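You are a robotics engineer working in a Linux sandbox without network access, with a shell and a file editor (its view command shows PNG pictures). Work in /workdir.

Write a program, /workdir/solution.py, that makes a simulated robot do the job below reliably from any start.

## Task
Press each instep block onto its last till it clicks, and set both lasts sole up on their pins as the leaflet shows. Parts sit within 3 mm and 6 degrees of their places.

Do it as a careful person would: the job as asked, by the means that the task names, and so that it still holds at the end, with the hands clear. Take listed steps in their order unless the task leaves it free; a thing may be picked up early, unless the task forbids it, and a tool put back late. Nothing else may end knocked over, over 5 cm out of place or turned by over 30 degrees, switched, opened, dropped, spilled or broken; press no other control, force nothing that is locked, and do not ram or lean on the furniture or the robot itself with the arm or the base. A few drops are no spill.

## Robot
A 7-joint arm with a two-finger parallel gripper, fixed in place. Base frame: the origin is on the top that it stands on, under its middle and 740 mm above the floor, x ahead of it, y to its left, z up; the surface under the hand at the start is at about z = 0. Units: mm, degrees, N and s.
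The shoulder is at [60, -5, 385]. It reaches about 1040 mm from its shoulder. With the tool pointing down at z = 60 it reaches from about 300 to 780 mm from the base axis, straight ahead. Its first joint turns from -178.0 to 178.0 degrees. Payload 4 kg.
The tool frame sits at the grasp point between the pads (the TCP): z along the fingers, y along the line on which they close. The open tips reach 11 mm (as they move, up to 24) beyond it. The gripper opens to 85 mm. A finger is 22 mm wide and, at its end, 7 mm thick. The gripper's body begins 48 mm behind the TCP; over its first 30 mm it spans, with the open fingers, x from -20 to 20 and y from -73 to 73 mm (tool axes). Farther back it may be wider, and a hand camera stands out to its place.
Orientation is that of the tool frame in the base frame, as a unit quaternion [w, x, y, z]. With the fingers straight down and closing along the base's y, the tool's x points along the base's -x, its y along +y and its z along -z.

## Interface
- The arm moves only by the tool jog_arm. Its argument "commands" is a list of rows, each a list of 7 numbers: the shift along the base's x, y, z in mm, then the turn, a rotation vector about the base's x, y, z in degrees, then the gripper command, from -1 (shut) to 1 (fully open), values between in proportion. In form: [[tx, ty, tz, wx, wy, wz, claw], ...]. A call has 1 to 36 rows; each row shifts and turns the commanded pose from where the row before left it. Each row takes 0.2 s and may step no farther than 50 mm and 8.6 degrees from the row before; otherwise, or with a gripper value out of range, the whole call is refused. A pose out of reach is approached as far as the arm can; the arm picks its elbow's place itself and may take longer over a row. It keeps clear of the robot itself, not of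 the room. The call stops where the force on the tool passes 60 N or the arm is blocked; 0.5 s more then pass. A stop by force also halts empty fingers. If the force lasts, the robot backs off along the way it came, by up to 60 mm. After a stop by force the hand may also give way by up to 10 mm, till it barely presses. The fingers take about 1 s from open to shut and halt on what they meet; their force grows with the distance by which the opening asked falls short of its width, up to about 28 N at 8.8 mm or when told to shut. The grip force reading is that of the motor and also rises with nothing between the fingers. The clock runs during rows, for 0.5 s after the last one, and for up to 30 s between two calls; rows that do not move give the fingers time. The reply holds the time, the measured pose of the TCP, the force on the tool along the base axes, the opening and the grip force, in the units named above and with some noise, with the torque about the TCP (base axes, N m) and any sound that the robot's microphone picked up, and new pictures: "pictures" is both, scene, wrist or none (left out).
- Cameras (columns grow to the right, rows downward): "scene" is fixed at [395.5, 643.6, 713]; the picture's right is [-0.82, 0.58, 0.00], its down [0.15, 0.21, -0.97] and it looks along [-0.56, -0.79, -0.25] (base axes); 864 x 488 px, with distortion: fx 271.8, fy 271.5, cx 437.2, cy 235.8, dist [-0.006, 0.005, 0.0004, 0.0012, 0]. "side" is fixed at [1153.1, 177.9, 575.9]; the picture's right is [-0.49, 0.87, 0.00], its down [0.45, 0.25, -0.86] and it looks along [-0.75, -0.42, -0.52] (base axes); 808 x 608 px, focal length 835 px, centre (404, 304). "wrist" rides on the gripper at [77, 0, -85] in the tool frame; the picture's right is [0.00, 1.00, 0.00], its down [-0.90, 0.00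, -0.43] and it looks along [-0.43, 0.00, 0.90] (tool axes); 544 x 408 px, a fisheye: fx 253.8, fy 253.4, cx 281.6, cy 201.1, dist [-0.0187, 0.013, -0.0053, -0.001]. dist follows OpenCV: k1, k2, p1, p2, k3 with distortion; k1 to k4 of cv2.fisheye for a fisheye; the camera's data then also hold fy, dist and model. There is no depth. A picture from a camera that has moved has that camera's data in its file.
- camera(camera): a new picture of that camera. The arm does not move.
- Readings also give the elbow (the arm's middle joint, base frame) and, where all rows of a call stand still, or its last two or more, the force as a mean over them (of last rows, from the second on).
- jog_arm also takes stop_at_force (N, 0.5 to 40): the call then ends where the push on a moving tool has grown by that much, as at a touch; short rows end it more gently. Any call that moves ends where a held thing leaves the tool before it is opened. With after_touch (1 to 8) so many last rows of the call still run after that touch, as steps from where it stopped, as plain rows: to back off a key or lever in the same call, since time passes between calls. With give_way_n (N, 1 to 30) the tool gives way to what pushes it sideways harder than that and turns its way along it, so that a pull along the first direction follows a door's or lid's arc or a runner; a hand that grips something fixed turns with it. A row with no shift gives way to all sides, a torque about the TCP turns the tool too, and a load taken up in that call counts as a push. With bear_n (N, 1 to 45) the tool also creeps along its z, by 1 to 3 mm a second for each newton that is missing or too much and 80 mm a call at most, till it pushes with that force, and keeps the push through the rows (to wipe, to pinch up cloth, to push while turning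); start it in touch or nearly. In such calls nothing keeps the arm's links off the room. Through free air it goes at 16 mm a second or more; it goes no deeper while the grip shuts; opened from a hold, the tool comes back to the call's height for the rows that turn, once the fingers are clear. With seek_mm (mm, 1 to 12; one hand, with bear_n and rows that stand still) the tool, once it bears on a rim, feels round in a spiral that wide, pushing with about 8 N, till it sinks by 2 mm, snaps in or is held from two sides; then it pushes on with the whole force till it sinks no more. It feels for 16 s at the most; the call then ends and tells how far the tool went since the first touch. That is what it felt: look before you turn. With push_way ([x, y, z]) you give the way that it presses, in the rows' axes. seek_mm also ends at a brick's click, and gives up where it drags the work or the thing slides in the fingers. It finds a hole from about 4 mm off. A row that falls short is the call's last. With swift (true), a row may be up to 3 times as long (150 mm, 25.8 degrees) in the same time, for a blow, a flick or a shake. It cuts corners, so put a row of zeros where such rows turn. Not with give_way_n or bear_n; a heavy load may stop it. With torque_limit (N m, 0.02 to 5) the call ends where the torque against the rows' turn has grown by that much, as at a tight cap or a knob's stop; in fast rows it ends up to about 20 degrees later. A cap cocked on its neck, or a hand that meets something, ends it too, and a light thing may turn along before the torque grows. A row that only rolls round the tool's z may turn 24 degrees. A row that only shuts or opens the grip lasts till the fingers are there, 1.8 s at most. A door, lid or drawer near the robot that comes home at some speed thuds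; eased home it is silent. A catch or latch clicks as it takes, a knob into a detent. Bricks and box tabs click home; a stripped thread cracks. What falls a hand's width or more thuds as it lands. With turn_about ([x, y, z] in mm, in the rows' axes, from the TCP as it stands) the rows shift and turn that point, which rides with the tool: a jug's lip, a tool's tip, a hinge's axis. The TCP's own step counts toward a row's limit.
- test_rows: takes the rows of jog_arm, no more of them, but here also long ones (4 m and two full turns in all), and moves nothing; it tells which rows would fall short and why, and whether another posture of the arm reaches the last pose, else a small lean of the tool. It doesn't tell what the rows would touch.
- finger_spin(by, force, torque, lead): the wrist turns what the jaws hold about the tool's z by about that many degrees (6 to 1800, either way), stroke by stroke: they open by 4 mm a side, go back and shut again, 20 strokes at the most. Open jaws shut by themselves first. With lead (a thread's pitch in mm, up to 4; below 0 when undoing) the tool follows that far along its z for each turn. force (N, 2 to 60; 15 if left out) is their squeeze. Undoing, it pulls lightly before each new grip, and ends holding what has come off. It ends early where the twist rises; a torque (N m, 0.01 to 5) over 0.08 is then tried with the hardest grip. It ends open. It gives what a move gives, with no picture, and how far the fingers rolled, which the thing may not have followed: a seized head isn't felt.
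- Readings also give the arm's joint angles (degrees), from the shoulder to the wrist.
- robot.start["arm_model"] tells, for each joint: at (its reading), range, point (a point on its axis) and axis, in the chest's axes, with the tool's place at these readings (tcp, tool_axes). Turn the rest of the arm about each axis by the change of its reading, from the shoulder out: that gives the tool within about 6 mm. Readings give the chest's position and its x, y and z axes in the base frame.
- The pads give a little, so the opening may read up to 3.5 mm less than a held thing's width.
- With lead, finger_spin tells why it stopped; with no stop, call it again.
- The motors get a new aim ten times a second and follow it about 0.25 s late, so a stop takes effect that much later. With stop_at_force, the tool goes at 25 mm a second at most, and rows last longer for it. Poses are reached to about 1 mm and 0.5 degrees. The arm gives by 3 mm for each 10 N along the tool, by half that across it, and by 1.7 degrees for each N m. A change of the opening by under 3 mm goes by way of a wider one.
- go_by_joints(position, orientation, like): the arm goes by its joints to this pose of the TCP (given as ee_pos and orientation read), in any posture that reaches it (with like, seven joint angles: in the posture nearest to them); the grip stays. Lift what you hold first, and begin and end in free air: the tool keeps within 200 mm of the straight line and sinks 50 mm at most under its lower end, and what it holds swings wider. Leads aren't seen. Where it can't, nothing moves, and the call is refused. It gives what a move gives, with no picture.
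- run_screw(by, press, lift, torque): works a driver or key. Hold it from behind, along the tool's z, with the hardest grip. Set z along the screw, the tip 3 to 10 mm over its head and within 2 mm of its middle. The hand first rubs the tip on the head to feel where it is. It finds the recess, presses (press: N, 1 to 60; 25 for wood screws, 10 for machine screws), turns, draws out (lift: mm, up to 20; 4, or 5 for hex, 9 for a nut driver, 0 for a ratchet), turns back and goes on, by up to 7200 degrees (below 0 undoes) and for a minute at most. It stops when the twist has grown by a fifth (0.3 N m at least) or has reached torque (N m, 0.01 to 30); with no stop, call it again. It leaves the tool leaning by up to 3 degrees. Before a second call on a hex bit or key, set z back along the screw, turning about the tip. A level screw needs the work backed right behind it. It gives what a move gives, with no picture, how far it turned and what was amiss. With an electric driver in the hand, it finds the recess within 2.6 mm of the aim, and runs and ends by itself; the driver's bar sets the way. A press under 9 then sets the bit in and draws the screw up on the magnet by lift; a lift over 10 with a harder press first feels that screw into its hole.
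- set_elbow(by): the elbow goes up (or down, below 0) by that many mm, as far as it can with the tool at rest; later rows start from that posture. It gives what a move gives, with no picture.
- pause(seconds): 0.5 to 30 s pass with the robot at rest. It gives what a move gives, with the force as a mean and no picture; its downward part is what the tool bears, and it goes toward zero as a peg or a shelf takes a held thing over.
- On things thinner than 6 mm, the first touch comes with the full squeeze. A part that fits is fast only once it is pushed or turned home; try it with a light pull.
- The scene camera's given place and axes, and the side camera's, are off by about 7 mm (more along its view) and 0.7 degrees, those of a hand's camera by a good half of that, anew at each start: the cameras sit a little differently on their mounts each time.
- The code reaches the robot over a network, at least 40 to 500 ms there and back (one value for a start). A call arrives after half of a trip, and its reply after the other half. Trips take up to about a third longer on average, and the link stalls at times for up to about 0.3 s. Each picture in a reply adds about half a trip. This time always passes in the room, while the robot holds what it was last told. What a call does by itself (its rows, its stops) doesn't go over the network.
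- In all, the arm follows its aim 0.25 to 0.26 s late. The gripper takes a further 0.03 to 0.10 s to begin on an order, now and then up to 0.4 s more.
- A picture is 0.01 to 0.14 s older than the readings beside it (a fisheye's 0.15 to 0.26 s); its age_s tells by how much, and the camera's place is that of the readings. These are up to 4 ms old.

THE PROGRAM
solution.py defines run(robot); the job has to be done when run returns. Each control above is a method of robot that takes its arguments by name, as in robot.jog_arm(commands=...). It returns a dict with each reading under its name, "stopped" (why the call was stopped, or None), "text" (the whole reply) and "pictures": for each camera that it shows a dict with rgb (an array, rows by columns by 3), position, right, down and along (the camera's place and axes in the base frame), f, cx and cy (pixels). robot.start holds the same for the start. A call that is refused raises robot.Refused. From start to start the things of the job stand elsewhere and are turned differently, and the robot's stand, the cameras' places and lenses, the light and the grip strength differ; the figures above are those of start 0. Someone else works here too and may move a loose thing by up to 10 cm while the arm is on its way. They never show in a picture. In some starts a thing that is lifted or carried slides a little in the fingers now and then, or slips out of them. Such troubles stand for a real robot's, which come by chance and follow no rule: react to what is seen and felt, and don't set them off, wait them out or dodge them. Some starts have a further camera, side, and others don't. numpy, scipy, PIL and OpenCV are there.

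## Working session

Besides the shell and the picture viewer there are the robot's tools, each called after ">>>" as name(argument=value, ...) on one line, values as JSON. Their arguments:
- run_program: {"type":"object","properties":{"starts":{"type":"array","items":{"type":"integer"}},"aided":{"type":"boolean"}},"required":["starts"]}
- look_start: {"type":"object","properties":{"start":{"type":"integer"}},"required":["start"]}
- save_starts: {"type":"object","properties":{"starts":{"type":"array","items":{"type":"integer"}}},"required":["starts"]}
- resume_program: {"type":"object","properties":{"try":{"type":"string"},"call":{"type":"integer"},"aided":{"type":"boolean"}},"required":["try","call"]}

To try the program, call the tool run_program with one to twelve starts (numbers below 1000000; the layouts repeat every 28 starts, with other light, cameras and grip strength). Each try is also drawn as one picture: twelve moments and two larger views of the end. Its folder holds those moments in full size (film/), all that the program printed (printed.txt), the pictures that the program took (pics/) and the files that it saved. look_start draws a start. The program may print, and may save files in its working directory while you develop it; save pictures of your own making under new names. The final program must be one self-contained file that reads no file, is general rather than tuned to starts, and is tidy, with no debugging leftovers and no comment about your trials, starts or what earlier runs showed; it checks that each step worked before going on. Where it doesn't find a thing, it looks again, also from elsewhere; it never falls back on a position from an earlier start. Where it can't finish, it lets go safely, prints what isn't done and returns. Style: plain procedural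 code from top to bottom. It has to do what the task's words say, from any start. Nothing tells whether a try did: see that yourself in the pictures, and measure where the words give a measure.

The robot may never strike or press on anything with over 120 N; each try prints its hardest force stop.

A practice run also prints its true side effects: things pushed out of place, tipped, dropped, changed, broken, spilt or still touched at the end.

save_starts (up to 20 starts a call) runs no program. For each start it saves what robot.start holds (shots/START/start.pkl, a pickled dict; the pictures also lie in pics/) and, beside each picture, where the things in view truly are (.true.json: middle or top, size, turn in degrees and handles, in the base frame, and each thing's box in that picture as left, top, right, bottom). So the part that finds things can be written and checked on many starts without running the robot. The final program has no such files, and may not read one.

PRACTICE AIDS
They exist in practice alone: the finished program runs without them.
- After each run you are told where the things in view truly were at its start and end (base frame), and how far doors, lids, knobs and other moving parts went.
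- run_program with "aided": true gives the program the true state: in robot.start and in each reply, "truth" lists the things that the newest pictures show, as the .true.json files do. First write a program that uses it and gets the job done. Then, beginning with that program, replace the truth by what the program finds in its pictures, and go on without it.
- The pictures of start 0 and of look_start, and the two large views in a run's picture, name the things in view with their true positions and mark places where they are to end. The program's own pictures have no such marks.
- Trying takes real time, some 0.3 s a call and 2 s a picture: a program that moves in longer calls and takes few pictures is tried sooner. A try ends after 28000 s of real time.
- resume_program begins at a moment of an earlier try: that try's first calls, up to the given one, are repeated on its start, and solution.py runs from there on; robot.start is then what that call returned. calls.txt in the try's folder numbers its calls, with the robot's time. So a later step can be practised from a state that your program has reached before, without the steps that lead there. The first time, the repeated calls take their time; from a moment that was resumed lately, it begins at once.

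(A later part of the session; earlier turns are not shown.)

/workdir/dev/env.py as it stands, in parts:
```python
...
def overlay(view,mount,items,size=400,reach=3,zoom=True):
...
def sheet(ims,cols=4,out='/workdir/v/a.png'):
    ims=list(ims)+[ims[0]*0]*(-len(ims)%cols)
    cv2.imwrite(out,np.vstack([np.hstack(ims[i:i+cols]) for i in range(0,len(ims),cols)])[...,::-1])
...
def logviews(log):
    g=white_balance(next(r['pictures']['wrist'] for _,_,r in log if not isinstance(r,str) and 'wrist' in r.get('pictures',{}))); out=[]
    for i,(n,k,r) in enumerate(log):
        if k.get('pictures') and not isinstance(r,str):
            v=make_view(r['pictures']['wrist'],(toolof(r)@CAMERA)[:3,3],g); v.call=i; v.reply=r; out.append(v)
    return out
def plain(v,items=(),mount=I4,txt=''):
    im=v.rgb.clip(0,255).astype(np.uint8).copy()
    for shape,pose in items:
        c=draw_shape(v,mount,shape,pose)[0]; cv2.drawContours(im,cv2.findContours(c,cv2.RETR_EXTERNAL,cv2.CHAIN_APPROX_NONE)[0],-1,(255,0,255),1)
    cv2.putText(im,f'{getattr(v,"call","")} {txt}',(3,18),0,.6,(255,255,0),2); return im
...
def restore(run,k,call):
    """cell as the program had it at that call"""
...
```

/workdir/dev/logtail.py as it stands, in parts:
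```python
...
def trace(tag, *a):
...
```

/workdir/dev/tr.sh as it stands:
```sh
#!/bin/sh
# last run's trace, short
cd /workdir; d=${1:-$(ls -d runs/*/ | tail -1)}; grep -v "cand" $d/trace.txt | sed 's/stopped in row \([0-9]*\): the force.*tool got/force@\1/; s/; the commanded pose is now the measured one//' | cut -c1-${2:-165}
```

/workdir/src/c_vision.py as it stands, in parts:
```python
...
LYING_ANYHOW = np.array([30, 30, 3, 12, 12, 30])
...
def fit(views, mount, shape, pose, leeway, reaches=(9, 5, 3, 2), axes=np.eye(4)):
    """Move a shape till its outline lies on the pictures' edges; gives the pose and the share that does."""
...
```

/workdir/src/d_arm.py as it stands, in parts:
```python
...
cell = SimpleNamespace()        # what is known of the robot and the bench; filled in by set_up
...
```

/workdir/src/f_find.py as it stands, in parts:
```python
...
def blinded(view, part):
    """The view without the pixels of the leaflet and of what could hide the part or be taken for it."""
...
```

>>> run_program(starts=[5012,5013,5014,5017,5018,5023,5025,5057,5058,5032,5037,5038], aided=true)

```text
start 5012: the program ran to its end; ended at 1362 s after 504 calls; force stops 0; side effects: none; picture: runs/038_start5012/film.png
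truly, at the start (base frame, mm): left last middle [606.0, -241.0, 34.0], turned 42.0 degrees; right last middle [76.0, -513.0, 34.0], turned 45.0 degrees; yellow instep block middle [346.0, -360.0, 16.0], turned -105.0 degrees; blue instep block middle [747.0, -210.0, 16.0], turned -176.0 degrees; last leaflet middle [431.0, -528.0, 133.0], turned 179.0 degrees
truly, at the end (base frame, mm): left last middle [414.0, -313.0, 87.0], turned -1.0 degrees; right last middle [296.0, -313.0, 87.0], turned 0.0 degrees; yellow instep block middle [413.0, -318.0, 68.0], turned -1.0 degrees; blue instep block middle [297.0, -318.0, 68.0], turned 0.0 degrees; last leaflet middle [431.0, -528.0, 133.0], turned 179.0 degrees; sealed talc tin middle [755.0, -595.0, 60.0], turned -168.0 degrees
join: the blue block slipped out of the fingers
mount: the left last slipped out of the fingers
mount: the left last slipped out of the fingers
mount: the left last slid in the fingers
mount: the left last slid in the fingers
let_go: the left last slipped out of the fingers
mount: the hand was stopped: stopped in row 3: the force on the tool changed by as much as was asked; the commanded pose now lies on the row's line, as far along as the tool got
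mount: the left last slipped out of the fingers
mount: the left last slipped out of the fingers
mount: the left last slipped out of the fingers
mount: the left last slipped out of the fingers
mount: the left last has dropped onto its pin
check: the left last sat 32 degrees askew and has been turned
calls 504 pics 79 cpu 178 sim 1362.2

start 5013: the program ran to its end; ended at 756 s after 292 calls; force stops 0; side effects: none; picture: runs/038_start5013/film.png
truly, at the start (base frame, mm): left last middle [525.0, 200.0, 34.0], turned 69.0 degrees; right last middle [333.0, -152.0, 34.0], turned -62.0 degrees; yellow instep block middle [168.0, -240.0, 16.0], turned -115.0 degrees; blue instep block middle [511.0, 19.0, 16.0], turned 137.0 degrees; last leaflet middle [555.0, -192.0, 133.0], turned -134.0 degrees
truly, at the end (base frame, mm): left last middle [444.0, 72.0, 87.0], turned 45.0 degrees; right last middle [360.0, -11.0, 87.0], turned 46.0 degrees; yellow instep block middle [447.0, 67.0, 68.0], turned 45.0 degrees; blue instep block middle [365.0, -14.0, 68.0], turned 46.0 degrees; last leaflet middle [556.0, -194.0, 133.0], turned -135.0 degrees
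join: the blue block slipped out of the fingers
mount: the left last slipped out of the fingers
mount: the right last cannot be brought to its pin
calls 292 pics 44 cpu 90 sim 756.2

start 5014: the program ran to its end; ended at 575 s after 198 calls; force stops 0; side effects: none; picture: runs/038_start5014/film.png
truly, at the start (base frame, mm): left last middle [520.0, 57.0, 34.0], turned -130.0 degrees; right last middle [264.0, -285.0, 34.0], turned -50.0 degrees; yellow instep block middle [42.0, -226.0, 16.0], turned 6.0 degrees; blue instep block middle [539.0, 247.0, 16.0], turned -111.0 degrees; last leaflet middle [562.0, -251.0, 133.0], turned -134.0 degrees; sealed talc tin middle [849.0, 7.0, 60.0], turned -123.0 degrees
truly, at the end (base frame, mm): left last middle [409.0, -33.0, 87.0], turned 45.0 degrees; right last middle [325.0, -117.0, 87.0], turned 46.0 degrees; yellow instep block middle [412.0, -38.0, 68.0], turned 45.0 degrees; blue instep block middle [330.0, -121.0, 68.0], turned 45.0 degrees; last leaflet middle [562.0, -251.0, 133.0], turned -134.0 degrees; sealed talc tin middle [849.0, 7.0, 60.0], turned -123.0 degrees
join: the hand was stopped: stopped in row 6: the force on the tool changed by as much as was asked; the commanded pose now lies on the row's line, as far along as the tool got
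calls 198 pics 29 cpu 55 sim 574.6

start 5017: the program ran to its end; ended at 1604 s after 592 calls; force stops 0; side effects: none; picture: runs/038_start5017/film.png
truly, at the start (base frame, mm): left last middle [484.0, 244.0, 34.0], turned -65.0 degrees; right last middle [305.0, -126.0, 34.0], turned 71.0 degrees; yellow instep block middle [8.0, -236.0, 16.0], turned -63.0 degrees; blue instep block middle [542.0, 142.0, 16.0], turned 55.0 degrees
truly, at the end (base frame, mm): left last middle [409.0, 38.0, 87.0], turned 46.0 degrees; right last middle [204.0, -359.0, 34.0], turned -47.0 degrees; yellow instep block middle [412.0, 33.0, 68.0], turned 46.0 degrees; blue instep block middle [210.0, -355.0, 52.0], turned -47.0 degrees; last leaflet middle [558.0, -197.0, 133.0], turned -135.0 degrees; sealed talc tin middle [849.0, 78.0, 60.0], turned -123.0 degrees
join: the yellow block slipped out of the fingers
join: the fingers missed the blue block
mount: the left last slid in the fingers
mount: the left last slid in the fingers
mount: the right last slipped out of the fingers
mount: the right last slipped out of the fingers
mount: the blue block popped off its last
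mount: the blue block popped off its last
join: the blue block is no longer where it was
join: the blue block is no longer where it was
join: the blue block is no longer where it was
join: the blue block is no longer where it was
join: the blue block is no longer where it was
join: the blue block is no longer where it was
join: the blue block is no longer where it was
join: the blue block is no longer where it was
join: the blue block is no longer where it was
join: the blue block is no longer where it was
join: the blue block is no longer where it was
join: the blue block is no longer where it was
join: the blue block is no longer where it was
join: the blue block is no longer where it was
join: the blue block is no longer where it was
Not done: the blue block is not on the right last.
Not done: the right last does not sit true on its pin.
calls 592 pics 113 cpu 282 sim 1604.2

start 5018: the program ran to its end; ended at 462 s after 175 calls; force stops 0; side effects: none; picture: runs/038_start5018/film.png
truly, at the start (base frame, mm): left last middle [793.0, -322.0, 34.0], turned -114.0 degrees; right last middle [241.0, -358.0, 34.0], turned -147.0 degrees; yellow instep block middle [102.0, -281.0, 16.0], turned 119.0 degrees; blue instep block middle [397.0, -362.0, 16.0], turned -116.0 degrees; last leaflet middle [414.0, -576.0, 133.0], turned 178.0 degrees
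truly, at the end (base frame, mm): left last middle [515.0, -313.0, 87.0], turned 0.0 degrees; right last middle [397.0, -313.0, 87.0], turned 1.0 degrees; yellow instep block middle [514.0, -318.0, 68.0], turned 1.0 degrees; blue instep block middle [398.0, -318.0, 68.0], turned 1.0 degrees; last leaflet middle [414.0, -576.0, 133.0], turned 178.0 degrees
calls 175 pics 26 cpu 44 sim 461.6

start 5023: the program ran to its end; ended at 579 s after 213 calls; force stops 0; side effects: none; picture: runs/038_start5023/film.png
truly, at the start (base frame, mm): left last middle [307.0, 505.0, 34.0], turned -148.0 degrees; right last middle [372.0, 248.0, 34.0], turned 18.0 degrees; yellow instep block middle [386.0, -65.0, 16.0], turned -143.0 degrees; blue instep block middle [271.0, 737.0, 16.0], turned 96.0 degrees
truly, at the end (base frame, mm): left last middle [313.0, 365.0, 87.0], turned 90.0 degrees; right last middle [313.0, 246.0, 87.0], turned 91.0 degrees; yellow instep block middle [318.0, 363.0, 68.0], turned 90.0 degrees; blue instep block middle [318.0, 248.0, 68.0], turned 91.0 degrees; last leaflet middle [565.0, 376.0, 133.0], turned -95.0 degrees; sealed talc tin middle [595.0, 705.0, 60.0], turned -78.0 degrees
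check: the left last sat 2 degrees askew and has been turned
calls 213 pics 31 cpu 61 sim 578.6

start 5025: the program ran to its end; ended at 539 s after 194 calls; force stops 0; side effects: none; picture: runs/038_start5025/film.png
truly, at the start (base frame, mm): left last middle [539.0, 8.0, 34.0], turned -173.0 degrees; right last middle [375.0, -131.0, 34.0], turned 118.0 degrees; yellow instep block middle [182.0, -281.0, 16.0], turned -55.0 degrees; blue instep block middle [736.0, 343.0, 16.0], turned 143.0 degrees; last leaflet middle [664.0, -162.0, 133.0], turned -135.0 degrees
truly, at the end (base frame, mm): left last middle [514.0, 72.0, 87.0], turned 45.0 degrees; right last middle [430.0, -12.0, 87.0], turned 45.0 degrees; yellow instep block middle [517.0, 67.0, 68.0], turned 44.0 degrees; blue instep block middle [435.0, -15.0, 68.0], turned 45.0 degrees; last leaflet middle [664.0, -162.0, 133.0], turned -135.0 degrees
calls 194 pics 28 cpu 48 sim 538.8

start 5057: the program ran to its end; ended at 662 s after 229 calls; force stops 0; side effects: none; picture: runs/038_start5057/film.png
truly, at the start (base frame, mm): left last middle [256.0, 497.0, 34.0], turned 100.0 degrees; right last middle [392.0, 149.0, 34.0], turned -164.0 degrees; yellow instep block middle [461.0, -100.0, 16.0], turned 153.0 degrees; blue instep block middle [366.0, 617.0, 16.0], turned -10.0 degrees; last leaflet middle [564.0, 398.0, 133.0], turned -90.0 degrees
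truly, at the end (base frame, mm): left last middle [313.0, 366.0, 87.0], turned 90.0 degrees; right last middle [313.0, 244.0, 87.0], turned 89.0 degrees; yellow instep block middle [318.0, 364.0, 68.0], turned 90.0 degrees; blue instep block middle [318.0, 245.0, 68.0], turned 89.0 degrees; last leaflet middle [564.0, 398.0, 133.0], turned -90.0 degrees
mount: the left last slipped out of the fingers
mount: the right last slipped out of the fingers
mount: the right last has dropped onto its pin
check: the right last sat 3 degrees askew and has been turned
calls 229 pics 38 cpu 94 sim 661.7

start 5058: the program ran to its end; ended at 1404 s after 555 calls; force stops 0; side effects: none; picture: runs/038_start5058/film.png
truly, at the start (base frame, mm): left last middle [602.0, 193.0, 34.0], turned -84.0 degrees; right last middle [355.0, -115.0, 34.0], turned -115.0 degrees; yellow instep block middle [205.0, -216.0, 16.0], turned -54.0 degrees; blue instep block middle [664.0, 341.0, 16.0], turned 29.0 degrees; last leaflet middle [605.0, -196.0, 133.0], turned -133.0 degrees
truly, at the end (base frame, mm): left last middle [515.0, 73.0, 87.0], turned 46.0 degrees; right last middle [431.0, -11.0, 87.0], turned 45.0 degrees; yellow instep block middle [519.0, 69.0, 68.0], turned 46.0 degrees; blue instep block middle [435.0, -15.0, 68.0], turned 45.0 degrees; last leaflet middle [605.0, -196.0, 133.0], turned -133.0 degrees; sealed talc tin middle [955.0, 113.0, 60.0], turned -123.0 degrees
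join: the yellow block slipped out of the fingers
join: the blue block slipped out of the fingers
join: the yellow block slipped out of the fingers
join: the yellow block slipped out of the fingers
mount: the blue block popped off its last
let_go: the blue block clicked onto its last
set_down_anyhow: the right last slipped out of the fingers
mount: the left last slipped out of the fingers
mount: the left last slipped out of the fingers
mount: the left last slipped out of the fingers
mount: the left last slipped out of the fingers
mount: the yellow block popped off its last
join: the yellow block slipped out of the fingers
join: the yellow block slipped out of the fingers
mount: the right last slipped out of the fingers
calls 555 pics 82 cpu 158 sim 1404.2

start 5032: the program ran to its end; ended at 616 s after 241 calls; force stops 0; side effects: none; picture: runs/038_start5032/film.png
truly, at the start (base frame, mm): left last middle [260.0, 265.0, 34.0], turned 166.0 degrees; right last middle [639.0, 373.0, 34.0], turned -131.0 degrees; yellow instep block middle [766.0, 188.0, 16.0], turned 28.0 degrees; blue instep block middle [87.0, 274.0, 16.0], turned 132.0 degrees; sealed talc tin middle [95.0, 595.0, 60.0], turned 12.0 degrees
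truly, at the end (base frame, mm): left last middle [435.0, 313.0, 87.0], turned 180.0 degrees; right last middle [555.0, 313.0, 87.0], turned 180.0 degrees; yellow instep block middle [436.0, 318.0, 68.0], turned 180.0 degrees; blue instep block middle [554.0, 318.0, 68.0], turned -180.0 degrees; last leaflet middle [495.0, 584.0, 133.0], turned 0.0 degrees
calls 241 pics 35 cpu 60 sim 615.8

start 5037: the program ran to its end; ended at 538 s after 207 calls; force stops 0; side effects: none; picture: runs/038_start5037/film.png
truly, at the start (base frame, mm): left last middle [529.0, -18.0, 34.0], turned -131.0 degrees; right last middle [196.0, -235.0, 34.0], turned -130.0 degrees; yellow instep block middle [28.0, -251.0, 16.0], turned 169.0 degrees; blue instep block middle [800.0, -187.0, 16.0], turned -56.0 degrees; last leaflet middle [365.0, -458.0, 133.0], turned -178.0 degrees
truly, at the end (base frame, mm): left last middle [465.0, -213.0, 87.0], turned 0.0 degrees; right last middle [346.0, -213.0, 87.0], turned 0.0 degrees; yellow instep block middle [464.0, -218.0, 68.0], turned 0.0 degrees; blue instep block middle [347.0, -218.0, 68.0], turned 0.0 degrees; last leaflet middle [365.0, -458.0, 133.0], turned -178.0 degrees
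calls 207 pics 31 cpu 57 sim 538.2

start 5038: the program ran to its end; ended at 729 s after 281 calls; force stops 0; side effects: none; picture: runs/038_start5038/film.png
truly, at the start (base frame, mm): left last middle [636.0, -243.0, 34.0], turned -51.0 degrees; right last middle [294.0, -84.0, 34.0], turned -13.0 degrees; yellow instep block middle [95.0, -255.0, 16.0], turned 48.0 degrees; blue instep block middle [814.0, -246.0, 16.0], turned 172.0 degrees; last leaflet middle [455.0, -479.0, 133.0], turned -174.0 degrees
truly, at the end (base frame, mm): left last middle [516.0, -263.0, 87.0], turned 0.0 degrees; right last middle [396.0, -263.0, 87.0], turned 0.0 degrees; yellow instep block middle [515.0, -268.0, 68.0], turned 0.0 degrees; blue instep block middle [397.0, -268.0, 68.0], turned 0.0 degrees; last leaflet middle [455.0, -479.0, 133.0], turned -174.0 degrees; sealed talc tin middle [855.0, -545.0, 60.0], turned -168.0 degrees
mount: the right last slipped out of the fingers
check: the left last sat 10 degrees askew and has been turned
check: the left last sat 2 degrees askew and has been turned
calls 281 pics 41 cpu 63 sim 728.5
```

```bash
cd /workdir; awk 'f||/popped/{f=1; print}' runs/038_start5017/trace.txt | cut -c1-160 | head -110
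```

```text
mount: the blue block popped off its last
  277 STEP let_go
  278 STEP join blue
  284 cand right last 0.79 [ 258. -378.   28.] err [ 0.7 -0.1  0.8] yaw -169.4 tilt 102.4/103
  284 cand right last 0.79 [ 258. -378.   28.] err [0.9 0.1 0.6] yaw -169.4 tilt 103.2/103
  284 cand right last 0.79 [ 258. -378.   28.] err [ 0.7 -0.   1. ] yaw -169.3 tilt 103.1/103
  284 cand right last 0.80 [ 258. -378.   28.] err [0.9 0.1 0.7] yaw -169.4 tilt 103.2/103
  284 cand right last 0.27 [ 247. -384.   58.] err [-10.1  -5.6  31.1] yaw -178.9 tilt 105.8/103
  284 block blue 0 1444 0.26 0.42
  292 cand blue block 0.60 [-310. -539.   16.] err [-570.  -119.6   12.2] yaw -25.9 tilt 12.5/153
  292 cand blue block 0.55 [ 260. -419.    4.] err [ 0.2 -0.1  0.6] yaw 179.9 tilt 154.4/153
  292 cand blue block 0.63 [-276. -523.   16.] err [-536.1 -103.6   11.9] yaw -33.3 tilt 154.0/153
  292 cand blue block 0.54 [ 260. -419.    6.] err [-0.1 -0.2  2. ] yaw 179.7 tilt 154.0/153
  292 cand blue block 0.69 [-231. -538.   53.] err [-491.5 -119.4   48.4] yaw 17.2 tilt 11.0/153
  301 cand blue block 0.51 [ 260. -426.    4.] err [ 0.6 -7.3  0.2] yaw 152.7 tilt 143.6/153
  301 cand blue block 0.76 [-303. -557.   17.] err [-563.1 -137.7   12.5] yaw 64.0 tilt 12.1/153
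  301 cand blue block 0.68 [ 260. -419.    5.] err [ 0.3 -0.2  0.9] yaw -178.0 tilt 154.1/153
  301 cand blue block 0.52 [ 260. -416.   18.] err [-0.4  3.2 13.7] yaw 167.2 tilt 142.0/153
  301 cand blue block 0.83 [-288. -545.   29.] err [-548.1 -125.8   24.4] yaw 61.1 tilt 11.8/153
  301 cand blue block 0.63 [ 259. -416.   11.] err [-0.7  2.8  7.4] yaw -178.0 tilt 151.6/153
  301 cand blue block 0.41 [ 242. -417.   50.] err [-18.2   2.6  45.5] yaw 68.9 tilt 20.9/153
  301 cand blue block 0.88 [-242. -495.   40.] err [-502.4  -75.9   35.9] yaw -114.1 tilt 168.0/153
  301 cand blue block 0.46 [ 264. -419.   63.] err [ 4.1  0.3 58.9] yaw -104.2 tilt 90.5/153
  301 turn right last (0, -0.97, 0.23) (0, 0.52, -0.85) 0
  301 turn right last (0, -0.97, 0.23) (0, -0.52, -0.85) 222
  305 track right last 0.84 [ 258. -378.   28.] err [0.5 0.1 1.4] yaw -169.6 tilt 103.4/103
  309 gap 68.7
  310 level 32 102.74
  312 grip right last 0.69 [ 131. -389.   81.] err [ 0.2  1.3 -0.4] yaw -0.6 tilt 30.9/31 [-0.25  1.51  0.63  0.45  0.51  0.39] 1 True
  315 -- jog_arm stopped in row 6: the force on the tool changed by as much as was asked; the commanded pose now lies on the row's line, as far along as the too
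  315 touch -0.09
  327 cand right last 0.96 [ 122. -394.   35.] err [ 0.3 -0.4  0.3] yaw -0.4 tilt 0.0/0
  327 block blue 0 3023 0.0 0.97
  335 track right last 0.93 [ 123. -395.   35.] err [ 1.  -0.9  0.3] yaw -0.5 tilt 0.0/0
  338 gap 57.6
  339 level 31 85.25
  341 grip right last 0.77 [ 130. -394.   66.] err [-0.9  0.2 -0.4] yaw 0.2 tilt 2.3/2 [-4.56 -0.46  4.29 -0.41  2.06 -0.44] 1 True
  343 -- jog_arm stopped in row 6: the force on the tool changed by as much as was asked; the commanded pose now lies on the row's line, as far along as the too
  343 touch -0.45
  345 turn blue block (0.44, 0, 0.9) (-0.6, 0, -0.8) 0
  345 turn blue block (0.44, 0, 0.9) (0.82, 0, -0.57) 60
  351 track blue block 0.84 [ 260. -419.    6.] err [-0.4 -0.2  2. ] yaw 179.6 tilt 153.1/153
  354 gap 49.7
  355 level 28 120.68
  357 grip blue block 0.83 [ 212. -393.   68.] err [-0.1 -0.7  0.2] yaw -3.4 tilt 56.7/56 [ 0.93 -1.71 -2.75  1.52 -1.56 -0.4 ] 1 True
  361 -- jog_arm stopped in row 8: the force on the tool changed by as much as was asked; the commanded pose now lies on the row's line, as far along as the too
  361 touch 0.34
  370 cand blue block 0.94 [ 209. -391.   16.] err [-0.2 -0.5 -0.2] yaw 0.5 tilt 0.0/0
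  376 track blue block 0.91 [ 208. -392.   16.] err [-0.7 -1.7 -0.2] yaw -0.3 tilt 0.0/0
  382 gap 47.9
  383 level 8 120.53
  385 grip blue block 0.79 [ 291. -427.   54.] err [0.  1.9 3. ] yaw -1.2 tilt 5.0/0 [ 3.79 -1.74 -1.33  0.39  5.05  1.29] 1 True
  390 -- jog_arm stopped in row 4: the force on the tool changed by as much as was asked; the commanded pose now lies on the row's line, as far along as the too
  390 touch 2.06
  398 track blue block 1.00 [ 289. -429.   16.] err [-0.7  0.9 -0.2] yaw 0.3 tilt 0.0/0
  402 gap 48.0
  403 level 13 129.3
  405 grip blue block 0.94 [ 128. -355.  123.] err [-0.6  0.7  0. ] yaw 0.4 tilt 0.9/1 [-0.2  -0.67 -0.62  0.16  0.82 -0.06] 1 True
  405 track right last 1.00 [ 131. -390.   35.] err [-1.1  0.3  0.3] yaw -0.5 tilt 0.0/0
  409 -- jog_arm None ['heard: snap'] 48.0
  409 seat True 0.22 [-0.1, 2.0, 10.5]
  412 track right last 0.85 [ 131. -391.   35.] err [-0.7  0.2  0.3] yaw -0.6 tilt 0.0/0
  412 block blue 1 5137 0.98 0.01
  412 STEP mount blue
  419 track right last 0.89 [ 132. -392.   35.] err [ 0.  -0.8  0.3] yaw -0.6 tilt 0.0/0
  419 block blue 1 4923 0.97 0.01
  423 gap 57.1
  424 level 36 109.7
  425 -- jog_arm stopped in row 32: the held thing left the tool; the commanded pose is now the measured one ['heard: pop'] 0.0
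mount: the blue block popped off its last
  425 STEP let_go
  427 STEP join blue
  432 cand right last 0.85 [ 204. -359.   35.] err [ 0.  -0.3  0.3] yaw 0.3 tilt 0.0/0
  432 block blue 0 2518 0.94 0.01
  436 track blue block 0.75 [ 219. -346.   50.] err [ 8.6  8.7 -2.3] yaw 0.1 tilt 17.7/0
join: the blue block is no longer where it was
  436 STEP let_go
  437 STEP join blue
  442 cand blue block 0.49 [ 228. -342.   31.] err [ 17.7  13.1 -20.8] yaw 57.6 tilt 97.0/0
  442 cand blue block 0.64 [ 208. -356.   22.] err [ -1.6  -0.7 -30.3] yaw 4.1 tilt 170.5/0
  442 cand blue block 0.76 [-308. -547.   16.] err [-518.1 -192.   -36.2] yaw -177.2 tilt 0.0/0
  442 cand blue block 0.61 [ 209. -356.   20.] err [ -0.8  -1.2 -31.8] yaw 3.2 tilt 169.7/0
  442 cand blue block 0.63 [ 209. -356.   21.] err [ -1.   -1.  -31.3] yaw 4.1 tilt 170.3/0
  442 cand blue block 0.81 [-308. -538.   16.] err [-518.1 -183.   -36.2] yaw 101.3 tilt 0.0/0
  442 cand blue block 0.84 [ 210. -356.   53.] err [-0.3 -0.6  0.7] yaw 0.2 tilt 0.5/0
  446 track blue block 0.79 [ 219. -346.   50.] err [ 8.5  8.8 -2.2] yaw 0.2 tilt 17.7/0
join: the blue block is no longer where it was
  446 STEP let_go
  447 STEP join blue
  452 cand blue block 0.46 [ 228. -342.   30.] err [ 17.8  13.1 -21.7] yaw 55.4 tilt 97.8/0
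  452 cand blue block 0.66 [ 208. -356.   21.] err [ -1.8  -0.6 -30.7] yaw 3.8 tilt 170.1/0
  452 cand blue block 0.67 [-306. -537.   16.] err [-515.9 -181.5  -36.2] yaw 102.6 tilt 0.0/0
  452 cand blue block 0.62 [ 209. -356.   20.] err [ -1.3  -1.3 -31.5] yaw 3.6 tilt 170.7/0
  452 cand blue block 0.62 [ 209. -356.   20.] err [ -1.3  -1.3 -31.4] yaw 3.5 tilt 170.4/0
  452 cand blue block 0.68 [-260. -530.   15.] err [-469.8 -175.2  -36.5] yaw -5.4 tilt 164.9/0
  452 cand blue block 0.82 [ 210. -355.   52.] err [-0.2 -0.5  0.3] yaw 0.1 tilt 0.5/0
  456 track blue block 0.76 [ 219. -346.   50.] err [ 8.9  8.5 -2.5] yaw 0.8 tilt 17.4/0
join: the blue block is no longer where it was
  456 STEP let_go
  457 STEP join blue
  462 cand blue block 0.39 [ 228. -341.   30.] err [ 17.5  13.5 -21.6] yaw 53.6 tilt 98.6/0
  462 cand blue block 0.69 [ 208. -356.   22.] err [ -1.8  -0.9 -30.1] yaw 4.2 tilt 171.5/0
  462 cand blue block 0.68 [-306. -536.   16.] err [-516.  -180.7  -36.2] yaw 101.5 tilt 0.0/0
  462 cand blue block 0.65 [ 209. -357.   20.] err [ -1.   -1.6 -31.7] yaw 3.9 tilt 169.6/0
  462 cand blue block 0.62 [ 209. -356.   21.] err [ -1.   -1.4 -31.3] yaw 4.1 tilt 170.3/0
  462 cand blue block 0.67 [-307. -536.   16.] err [-516.6 -181.1  -36.2] yaw 102.1 tilt 0.0/0
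  462 cand blue block 0.82 [ 210. -356.   53.] err [-0.4 -0.6  0.8] yaw 0.3 tilt 0.6/0
  466 track blue block 0.77 [ 218. -346.   50.] err [ 8.2  8.5 -2.1] yaw -0.3 tilt 18.0/0
join: the blue block is no longer where it was
  466 STEP let_go
```

```bash
cd /workdir && cat > dev/b9.py <<'E'
exec(open('/workdir/dev/env.py').read())
TRACE=sys.stdout
log=restore(38,5017,436); V=logviews(log[:1]+log[430:447]); v=[v for v in V if v.call==436][0]; part=cell.parts[3]; b=blinded(v,part)
ims=[plain(v)[4:404,72:472],overlay(b,cell.mount,[(part.shape,part.pose)],reach=16)]
for R in ((16,8,4,2,2),(8,4,2,2),(4,2,2)):
    p,s=fit([b],cell.mount,part.shape,part.pose,LYING_ANYHOW,R); trace(str(R),part,p,s); ims.append(overlay(b,cell.mount,[(part.shape,p)]))
sheet(ims,3)
E
python dev/b9.py
```

```text
Traceback (most recent call last):
  File "/workdir/dev/b9.py", line 3, in <module>
    log=restore(38,5017,436); V=logviews(log[:1]+log[430:447]); v=[v for v in V if v.call==436][0]; part=cell.parts[3]; b=blinded(v,part)
                                                                  ~~~~~~~~~~~~~~~~~~~~~~~~~~~~~^^^
IndexError: list index out of range
```

View /workdir/v/a.png

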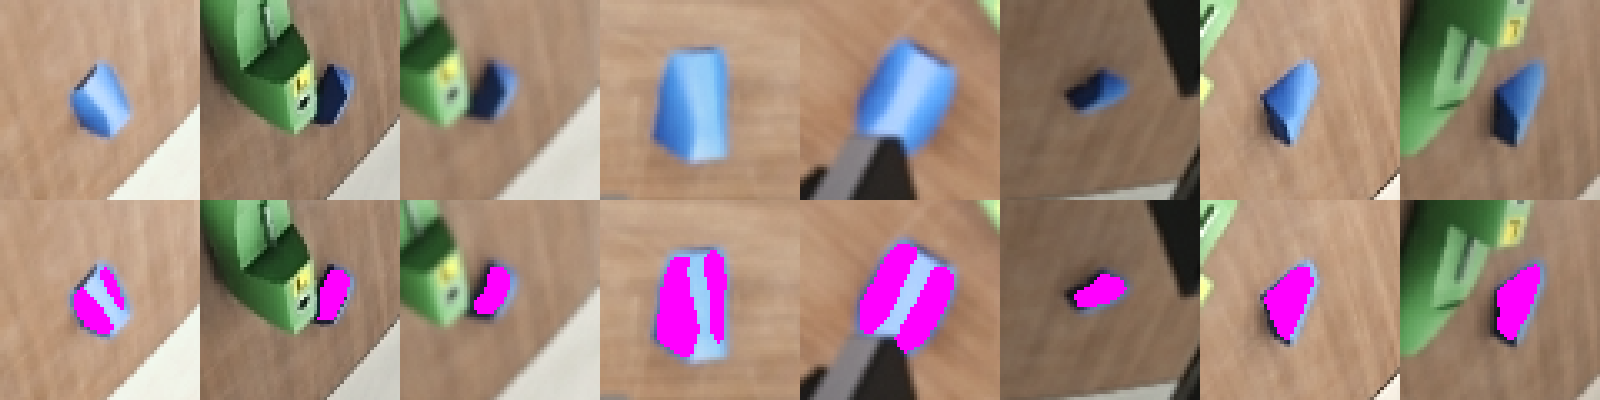

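```bash
cd /workdir && sed -i 's/V=logviews(log\[:1\]+log\[430:447\]); v=\[v for v in V if v.call==436\]\[0\]/v=logviews([log[0],log[436]])[0]/' dev/b9.py && rm v/a.png && python dev/b9.py
```

```text
  436 (16, 8, 4, 2, 2) blue block 0.75 [ 219. -346.   50.] err [ 8.6  8.7 -2.3] yaw 0.1 tilt 17.7/0
  436 (8, 4, 2, 2) blue block 0.77 [ 213. -352.   52.] err [2.6 3.3 0. ] yaw 0.5 tilt 7.0/0
  436 (4, 2, 2) blue block 0.71 [ 211. -353.   53.] err [0.7 1.5 0.7] yaw 0.5 tilt 3.7/0
```

View /workdir/v/a.png

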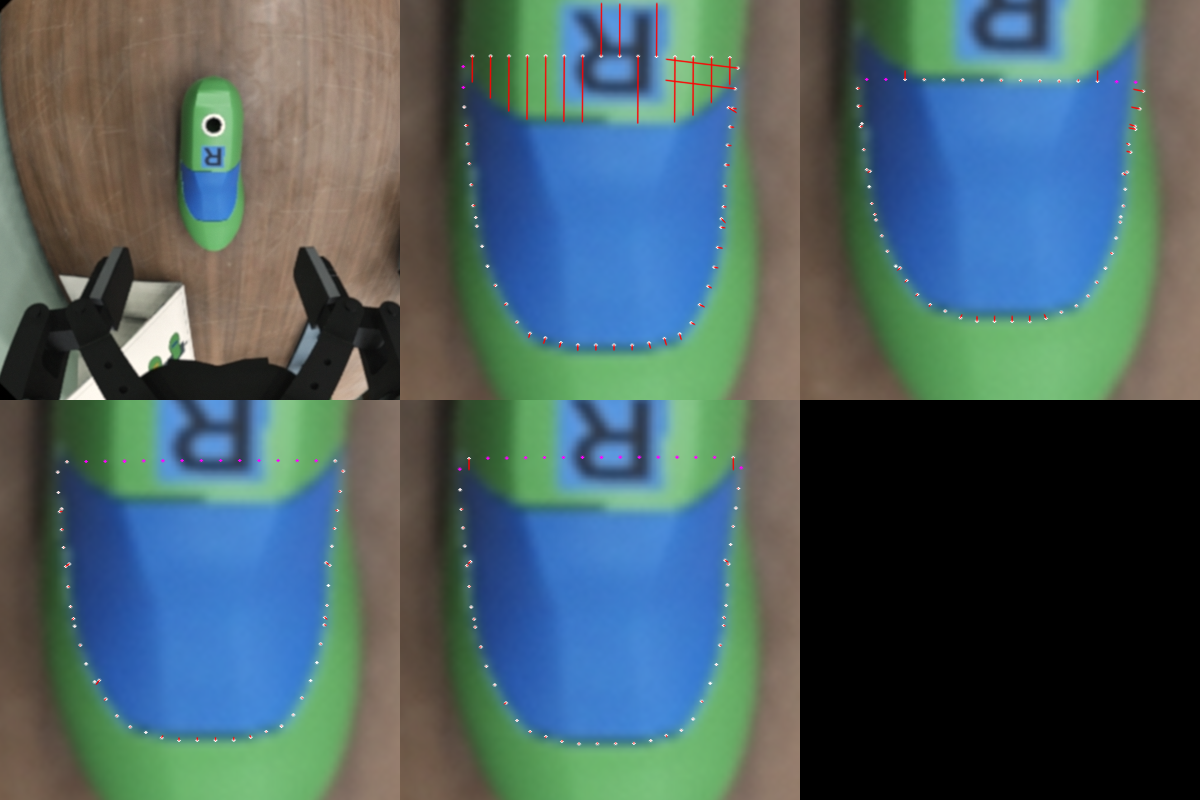

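```bash
cd /workdir && sh dev/tr.sh runs/038_start5013 | grep -B12 -A22 "cannot be brought"; echo ====; sh dev/tr.sh runs/038_start5014 | grep -B8 -A8 "was stopped"; echo ====; sh dev/tr.sh runs/038_start5012 | grep -B10 -A10 "was stopped"; echo ===; sh dev/tr.sh runs/038_start5038 | grep -A45 "slipped"
```

```text
  195 pin -0.35 [1.3, -1.0, 1.5] [0.03, 0.03, 0.0]
  197 STEP mount blue
  204 track right last 0.88 [ 334. -152.   35.] err [0.2 0.1 0.3] yaw -0.4 tilt 0.0/0
  204 block blue 1 5433 0.96 0.01
  208 gap 56.9
  209 level 39 181.37
  212 grip right last 0.48 [486. 258. 140.] err [-0.4 -1.1  1.4] yaw 39.6 tilt 87.8/87 [-8.37 -1.47  7.58 -0.08 -1.77 -1.87] 7 True
  216 -- jog_arm force@4 [] 55.2
  216 touch 2.47
  221 gap 58.4
  222 level 32 209.92
  224 grip right last 0.71 [334.  13. 136.] err [-0.1 -0.3  0.4] yaw -179.6 tilt 145.3/145 [15.78 -1.46 -7.53 -0.71 34.81 -0.77] 7 True
mount: the right last cannot be brought to its pin
  224 STEP let_go
  225 grip right last 0.72 [334.  13. 136.] err [-0.2 -0.4  0.4] yaw -179.5 tilt 145.2/145 [-0.01 -0.02  0.08  0.25  0.06  0.06] 1 True
  225 level 19 216.9
  227 grip right last 0.83 [494. 245.  56.] err [-0.1 -0.6  0.6] yaw 179.8 tilt 161.8/161 [-2.37 -0.69 -0.91  0.2  -4.74  1.59] 1 True
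  232 -- jog_arm force@6 [] 61.2
  232 touch 0.12
  235 STEP mount blue
  240 check right last 0.00 [360. -13.  86.] err [-131.1 -262.7   63.8] yaw 165.0 tilt 176.0/156 -0.0 [ 0.  0. -0.  0.  0.  0.]
  247 track right last 0.83 [491. 250.  24.] err [ 0.1 -0.2  1.1] yaw -179.8 tilt 155.8/156
  250 gap 58.4
  251 level 21 204.48
  253 grip right last 0.60 [359. -12. 140.] err [-0.   0.2  1.1] yaw 180.0 tilt 179.5/179 [ 0.69 -1.71  0.06 -0.15  0.28  0.02] 1 True
  258 -- jog_arm force@19 [] 58.4
  258 pin 0.03 [2.1, -2.0, -1.7] [-0.11, -0.05, 0.01]
  260 STEP press_home yellow
  266 -- jog_arm force@10 [] 0.0
  266 press 1.08 [0.1, -0.1, 0.3]
  268 STEP press_home blue
  275 -- jog_arm force@11 [] 0.0
  275 press 0.45 [0.7, -0.6, 0.4]
  277 STEP check yellow
  283 check left last 0.93 [444.  72.  87.] err [-0.2 -0.1  0.4] yaw -179.9 tilt 176.6/176 0.11 [-0.22  1.    0.69 -0.99  0.08  0.05]
====
    0 STEP survey
   31 STEP join yellow
   37 track yellow block 1.00 [  42. -226.   16.] err [ 0.   0.1 -0.2] yaw -0.3 tilt 0.0/0
   39 -- jog_arm force@6 [] 85.5
join: the hand was stopped: force@6
   39 STEP let_go
   41 STEP join blue
   47 track blue block 0.95 [539. 248.  16.] err [-0.3  0.7 -0.2] yaw 0.2 tilt 0.0/0
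   51 gap 48.2
   52 level 32 134.68
   54 grip blue block 0.77 [ 300. -255.  123.] err [ 0.6 -0.1  0.1] yaw 0.1 tilt 0.8/0 [-0.24 -0.96 -0.41 -0.62 -0.17  0.73] 1 True
   54 track right last 0.95 [ 265. -285.   35.] err [ 0.9 -0.   0.3] yaw 0.4 tilt 0.0/0
   58 -- jog_arm force@9 ['heard: snap'] 48.2
====
  243 STEP set_down_anyhow
  245 STEP mount yellow
  253 check left last 0.00 [ 415. -314.   86.] err [ -78.  -215.4   52.8] yaw 19.1 tilt 176.0/0 -0.0 [ 0. -0. -0.  0. -0.  0.]
  253 block yellow 1 3627 0.98 0.0
  261 track left last 0.78 [493. -99.  35.] err [ 0.4 -0.8  0.3] yaw -0.3 tilt 0.0/0
  261 block yellow 1 5315 0.99 0.0
  264 gap 57.2
  265 level 20 109.7
  267 grip left last 0.60 [ 489. -108.  128.] err [0.2 1.1 1.2] yaw -178.7 tilt 91.5/90 [ 0.41  1.25 -0.41  0.54  1.29 -0.01] 1 True
  268 -- jog_arm force@3 [] 58.9
mount: the hand was stopped: force@3
  268 STEP let_go
  269 grip left last 0.64 [ 490. -126.   92.] err [ 0.4 -0.3  1.2] yaw 83.7 tilt 89.6/89 [21.25 -4.35 15.43  8.99 -1.46 -3.08] 7 True
  269 level 24 129.51
  271 grip left last 0.60 [ 530. -110.   68.] err [ 0.1 -1.4 -0.6] yaw 0.2 tilt 2.8/2 [ 0.78  0.65  1.45 -0.94  2.7   0.43] 7 True
  274 -- jog_arm force@6 [] 58.5
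  274 touch 0.33
  277 STEP mount yellow
  280 track left last 0.79 [ 531. -110.   35.] err [ 0.9 -0.9  0.3] yaw -0.1 tilt 0.0/0
  280 block yellow 1 5321 0.99 0.0
  283 gap 56.8
===
mount: the right last slipped out of the fingers
  178 STEP let_go
  179 STEP mount blue
  184 check right last 0.00 [ 396. -263.   86.] err [ -40.4 -203.1   63.8] yaw -180.0 tilt 176.0/156 -0.0 [ 0.  0. -0.  0. -0.  0.]
  187 track right last 0.91 [435. -60.  24.] err [-0.8  0.3  1.2] yaw -179.8 tilt 155.8/156
  191 gap 57.8
  192 level 17 167.72
  194 grip right last 0.81 [ 394. -261.  139.] err [-0.5  0.3 -0.1] yaw -179.6 tilt 178.4/179 [ 0.29 -1.48 -0.66 -1.64 -0.17  0.33] 1 True
  196 pin -0.68 [-0.4, -0.3, 0.9] [0.12, 0.0, 0.04]
  198 STEP press_home yellow
  202 -- jog_arm force@11 [] 0.1
  202 press 1.08 [0.1, 0.9, 0.9]
  204 STEP press_home blue
  209 -- jog_arm force@11 [] 0.0
  209 press 0.78 [-0.5, -0.2, -0.8]
  211 STEP check yellow
  217 check left last 0.92 [ 524. -262.   87.] err [-0.2 -0.3  0.9] yaw -180.0 tilt 176.5/176 9.98 [-1.43  0.25  0.16 -0.48 -0.9  -0.05]
  219 check left last 0.93 [ 524. -263.   87.] err [-0.2 -0.3  0.9] yaw -179.9 tilt 176.5/176 10.02 [-1.46  0.15  0.19 -0.45 -0.93 -0.05]
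  219 block yellow 3 520 0.59 0.11
check: the left last sat 10 degrees askew and has been turned
  231 STEP let_go
  232 STEP press_home yellow
  237 -- jog_arm force@11 [] 0.1
  237 press 0.88 [0.1, -0.2, 1.2]
  239 STEP check blue
  245 check right last 0.94 [ 397. -263.   87.] err [ 0.8  0.5 -0.1] yaw 180.0 tilt 176.7/176 -0.09 [ 1.34  1.06  0.13 -0.66  0.19  0.01]
  245 block blue 3 235 0.5 0.34
  245 STEP check yellow
  252 check left last 0.95 [ 516. -263.   87.] err [-0.8  0.2 -0.2] yaw -179.4 tilt 176.8/176 1.6 [-0.12  0.68  0.1  -0.78 -0.16 -0.01]
  252 block yellow 3 215 0.8 0.02
check: the left last sat 2 degrees askew and has been turned
  260 STEP let_go
  261 STEP press_home yellow
  266 -- jog_arm force@11 [] 0.0
  266 press 0.78 [-0.7, -0.3, 0.2]
  268 STEP check blue
  274 check right last 0.94 [ 397. -263.   87.] err [0.8 0.4 0. ] yaw 180.0 tilt 176.7/176 -0.06 [ 1.25  0.96  0.3  -0.68  0.1   0.01]
  274 block blue 3 225 0.43 0.39
  274 STEP check yellow
  281 check left last 0.93 [ 515. -263.   87.] err [-0.8  0.  -0. ] yaw -179.4 tilt 176.8/176 0.53 [ 0.3   0.57  0.23 -0.82  0.37  0.02]
  281 block yellow 3 230 0.79 0.01
calls 281 pics 41 cpu 63 sim 728.5
```

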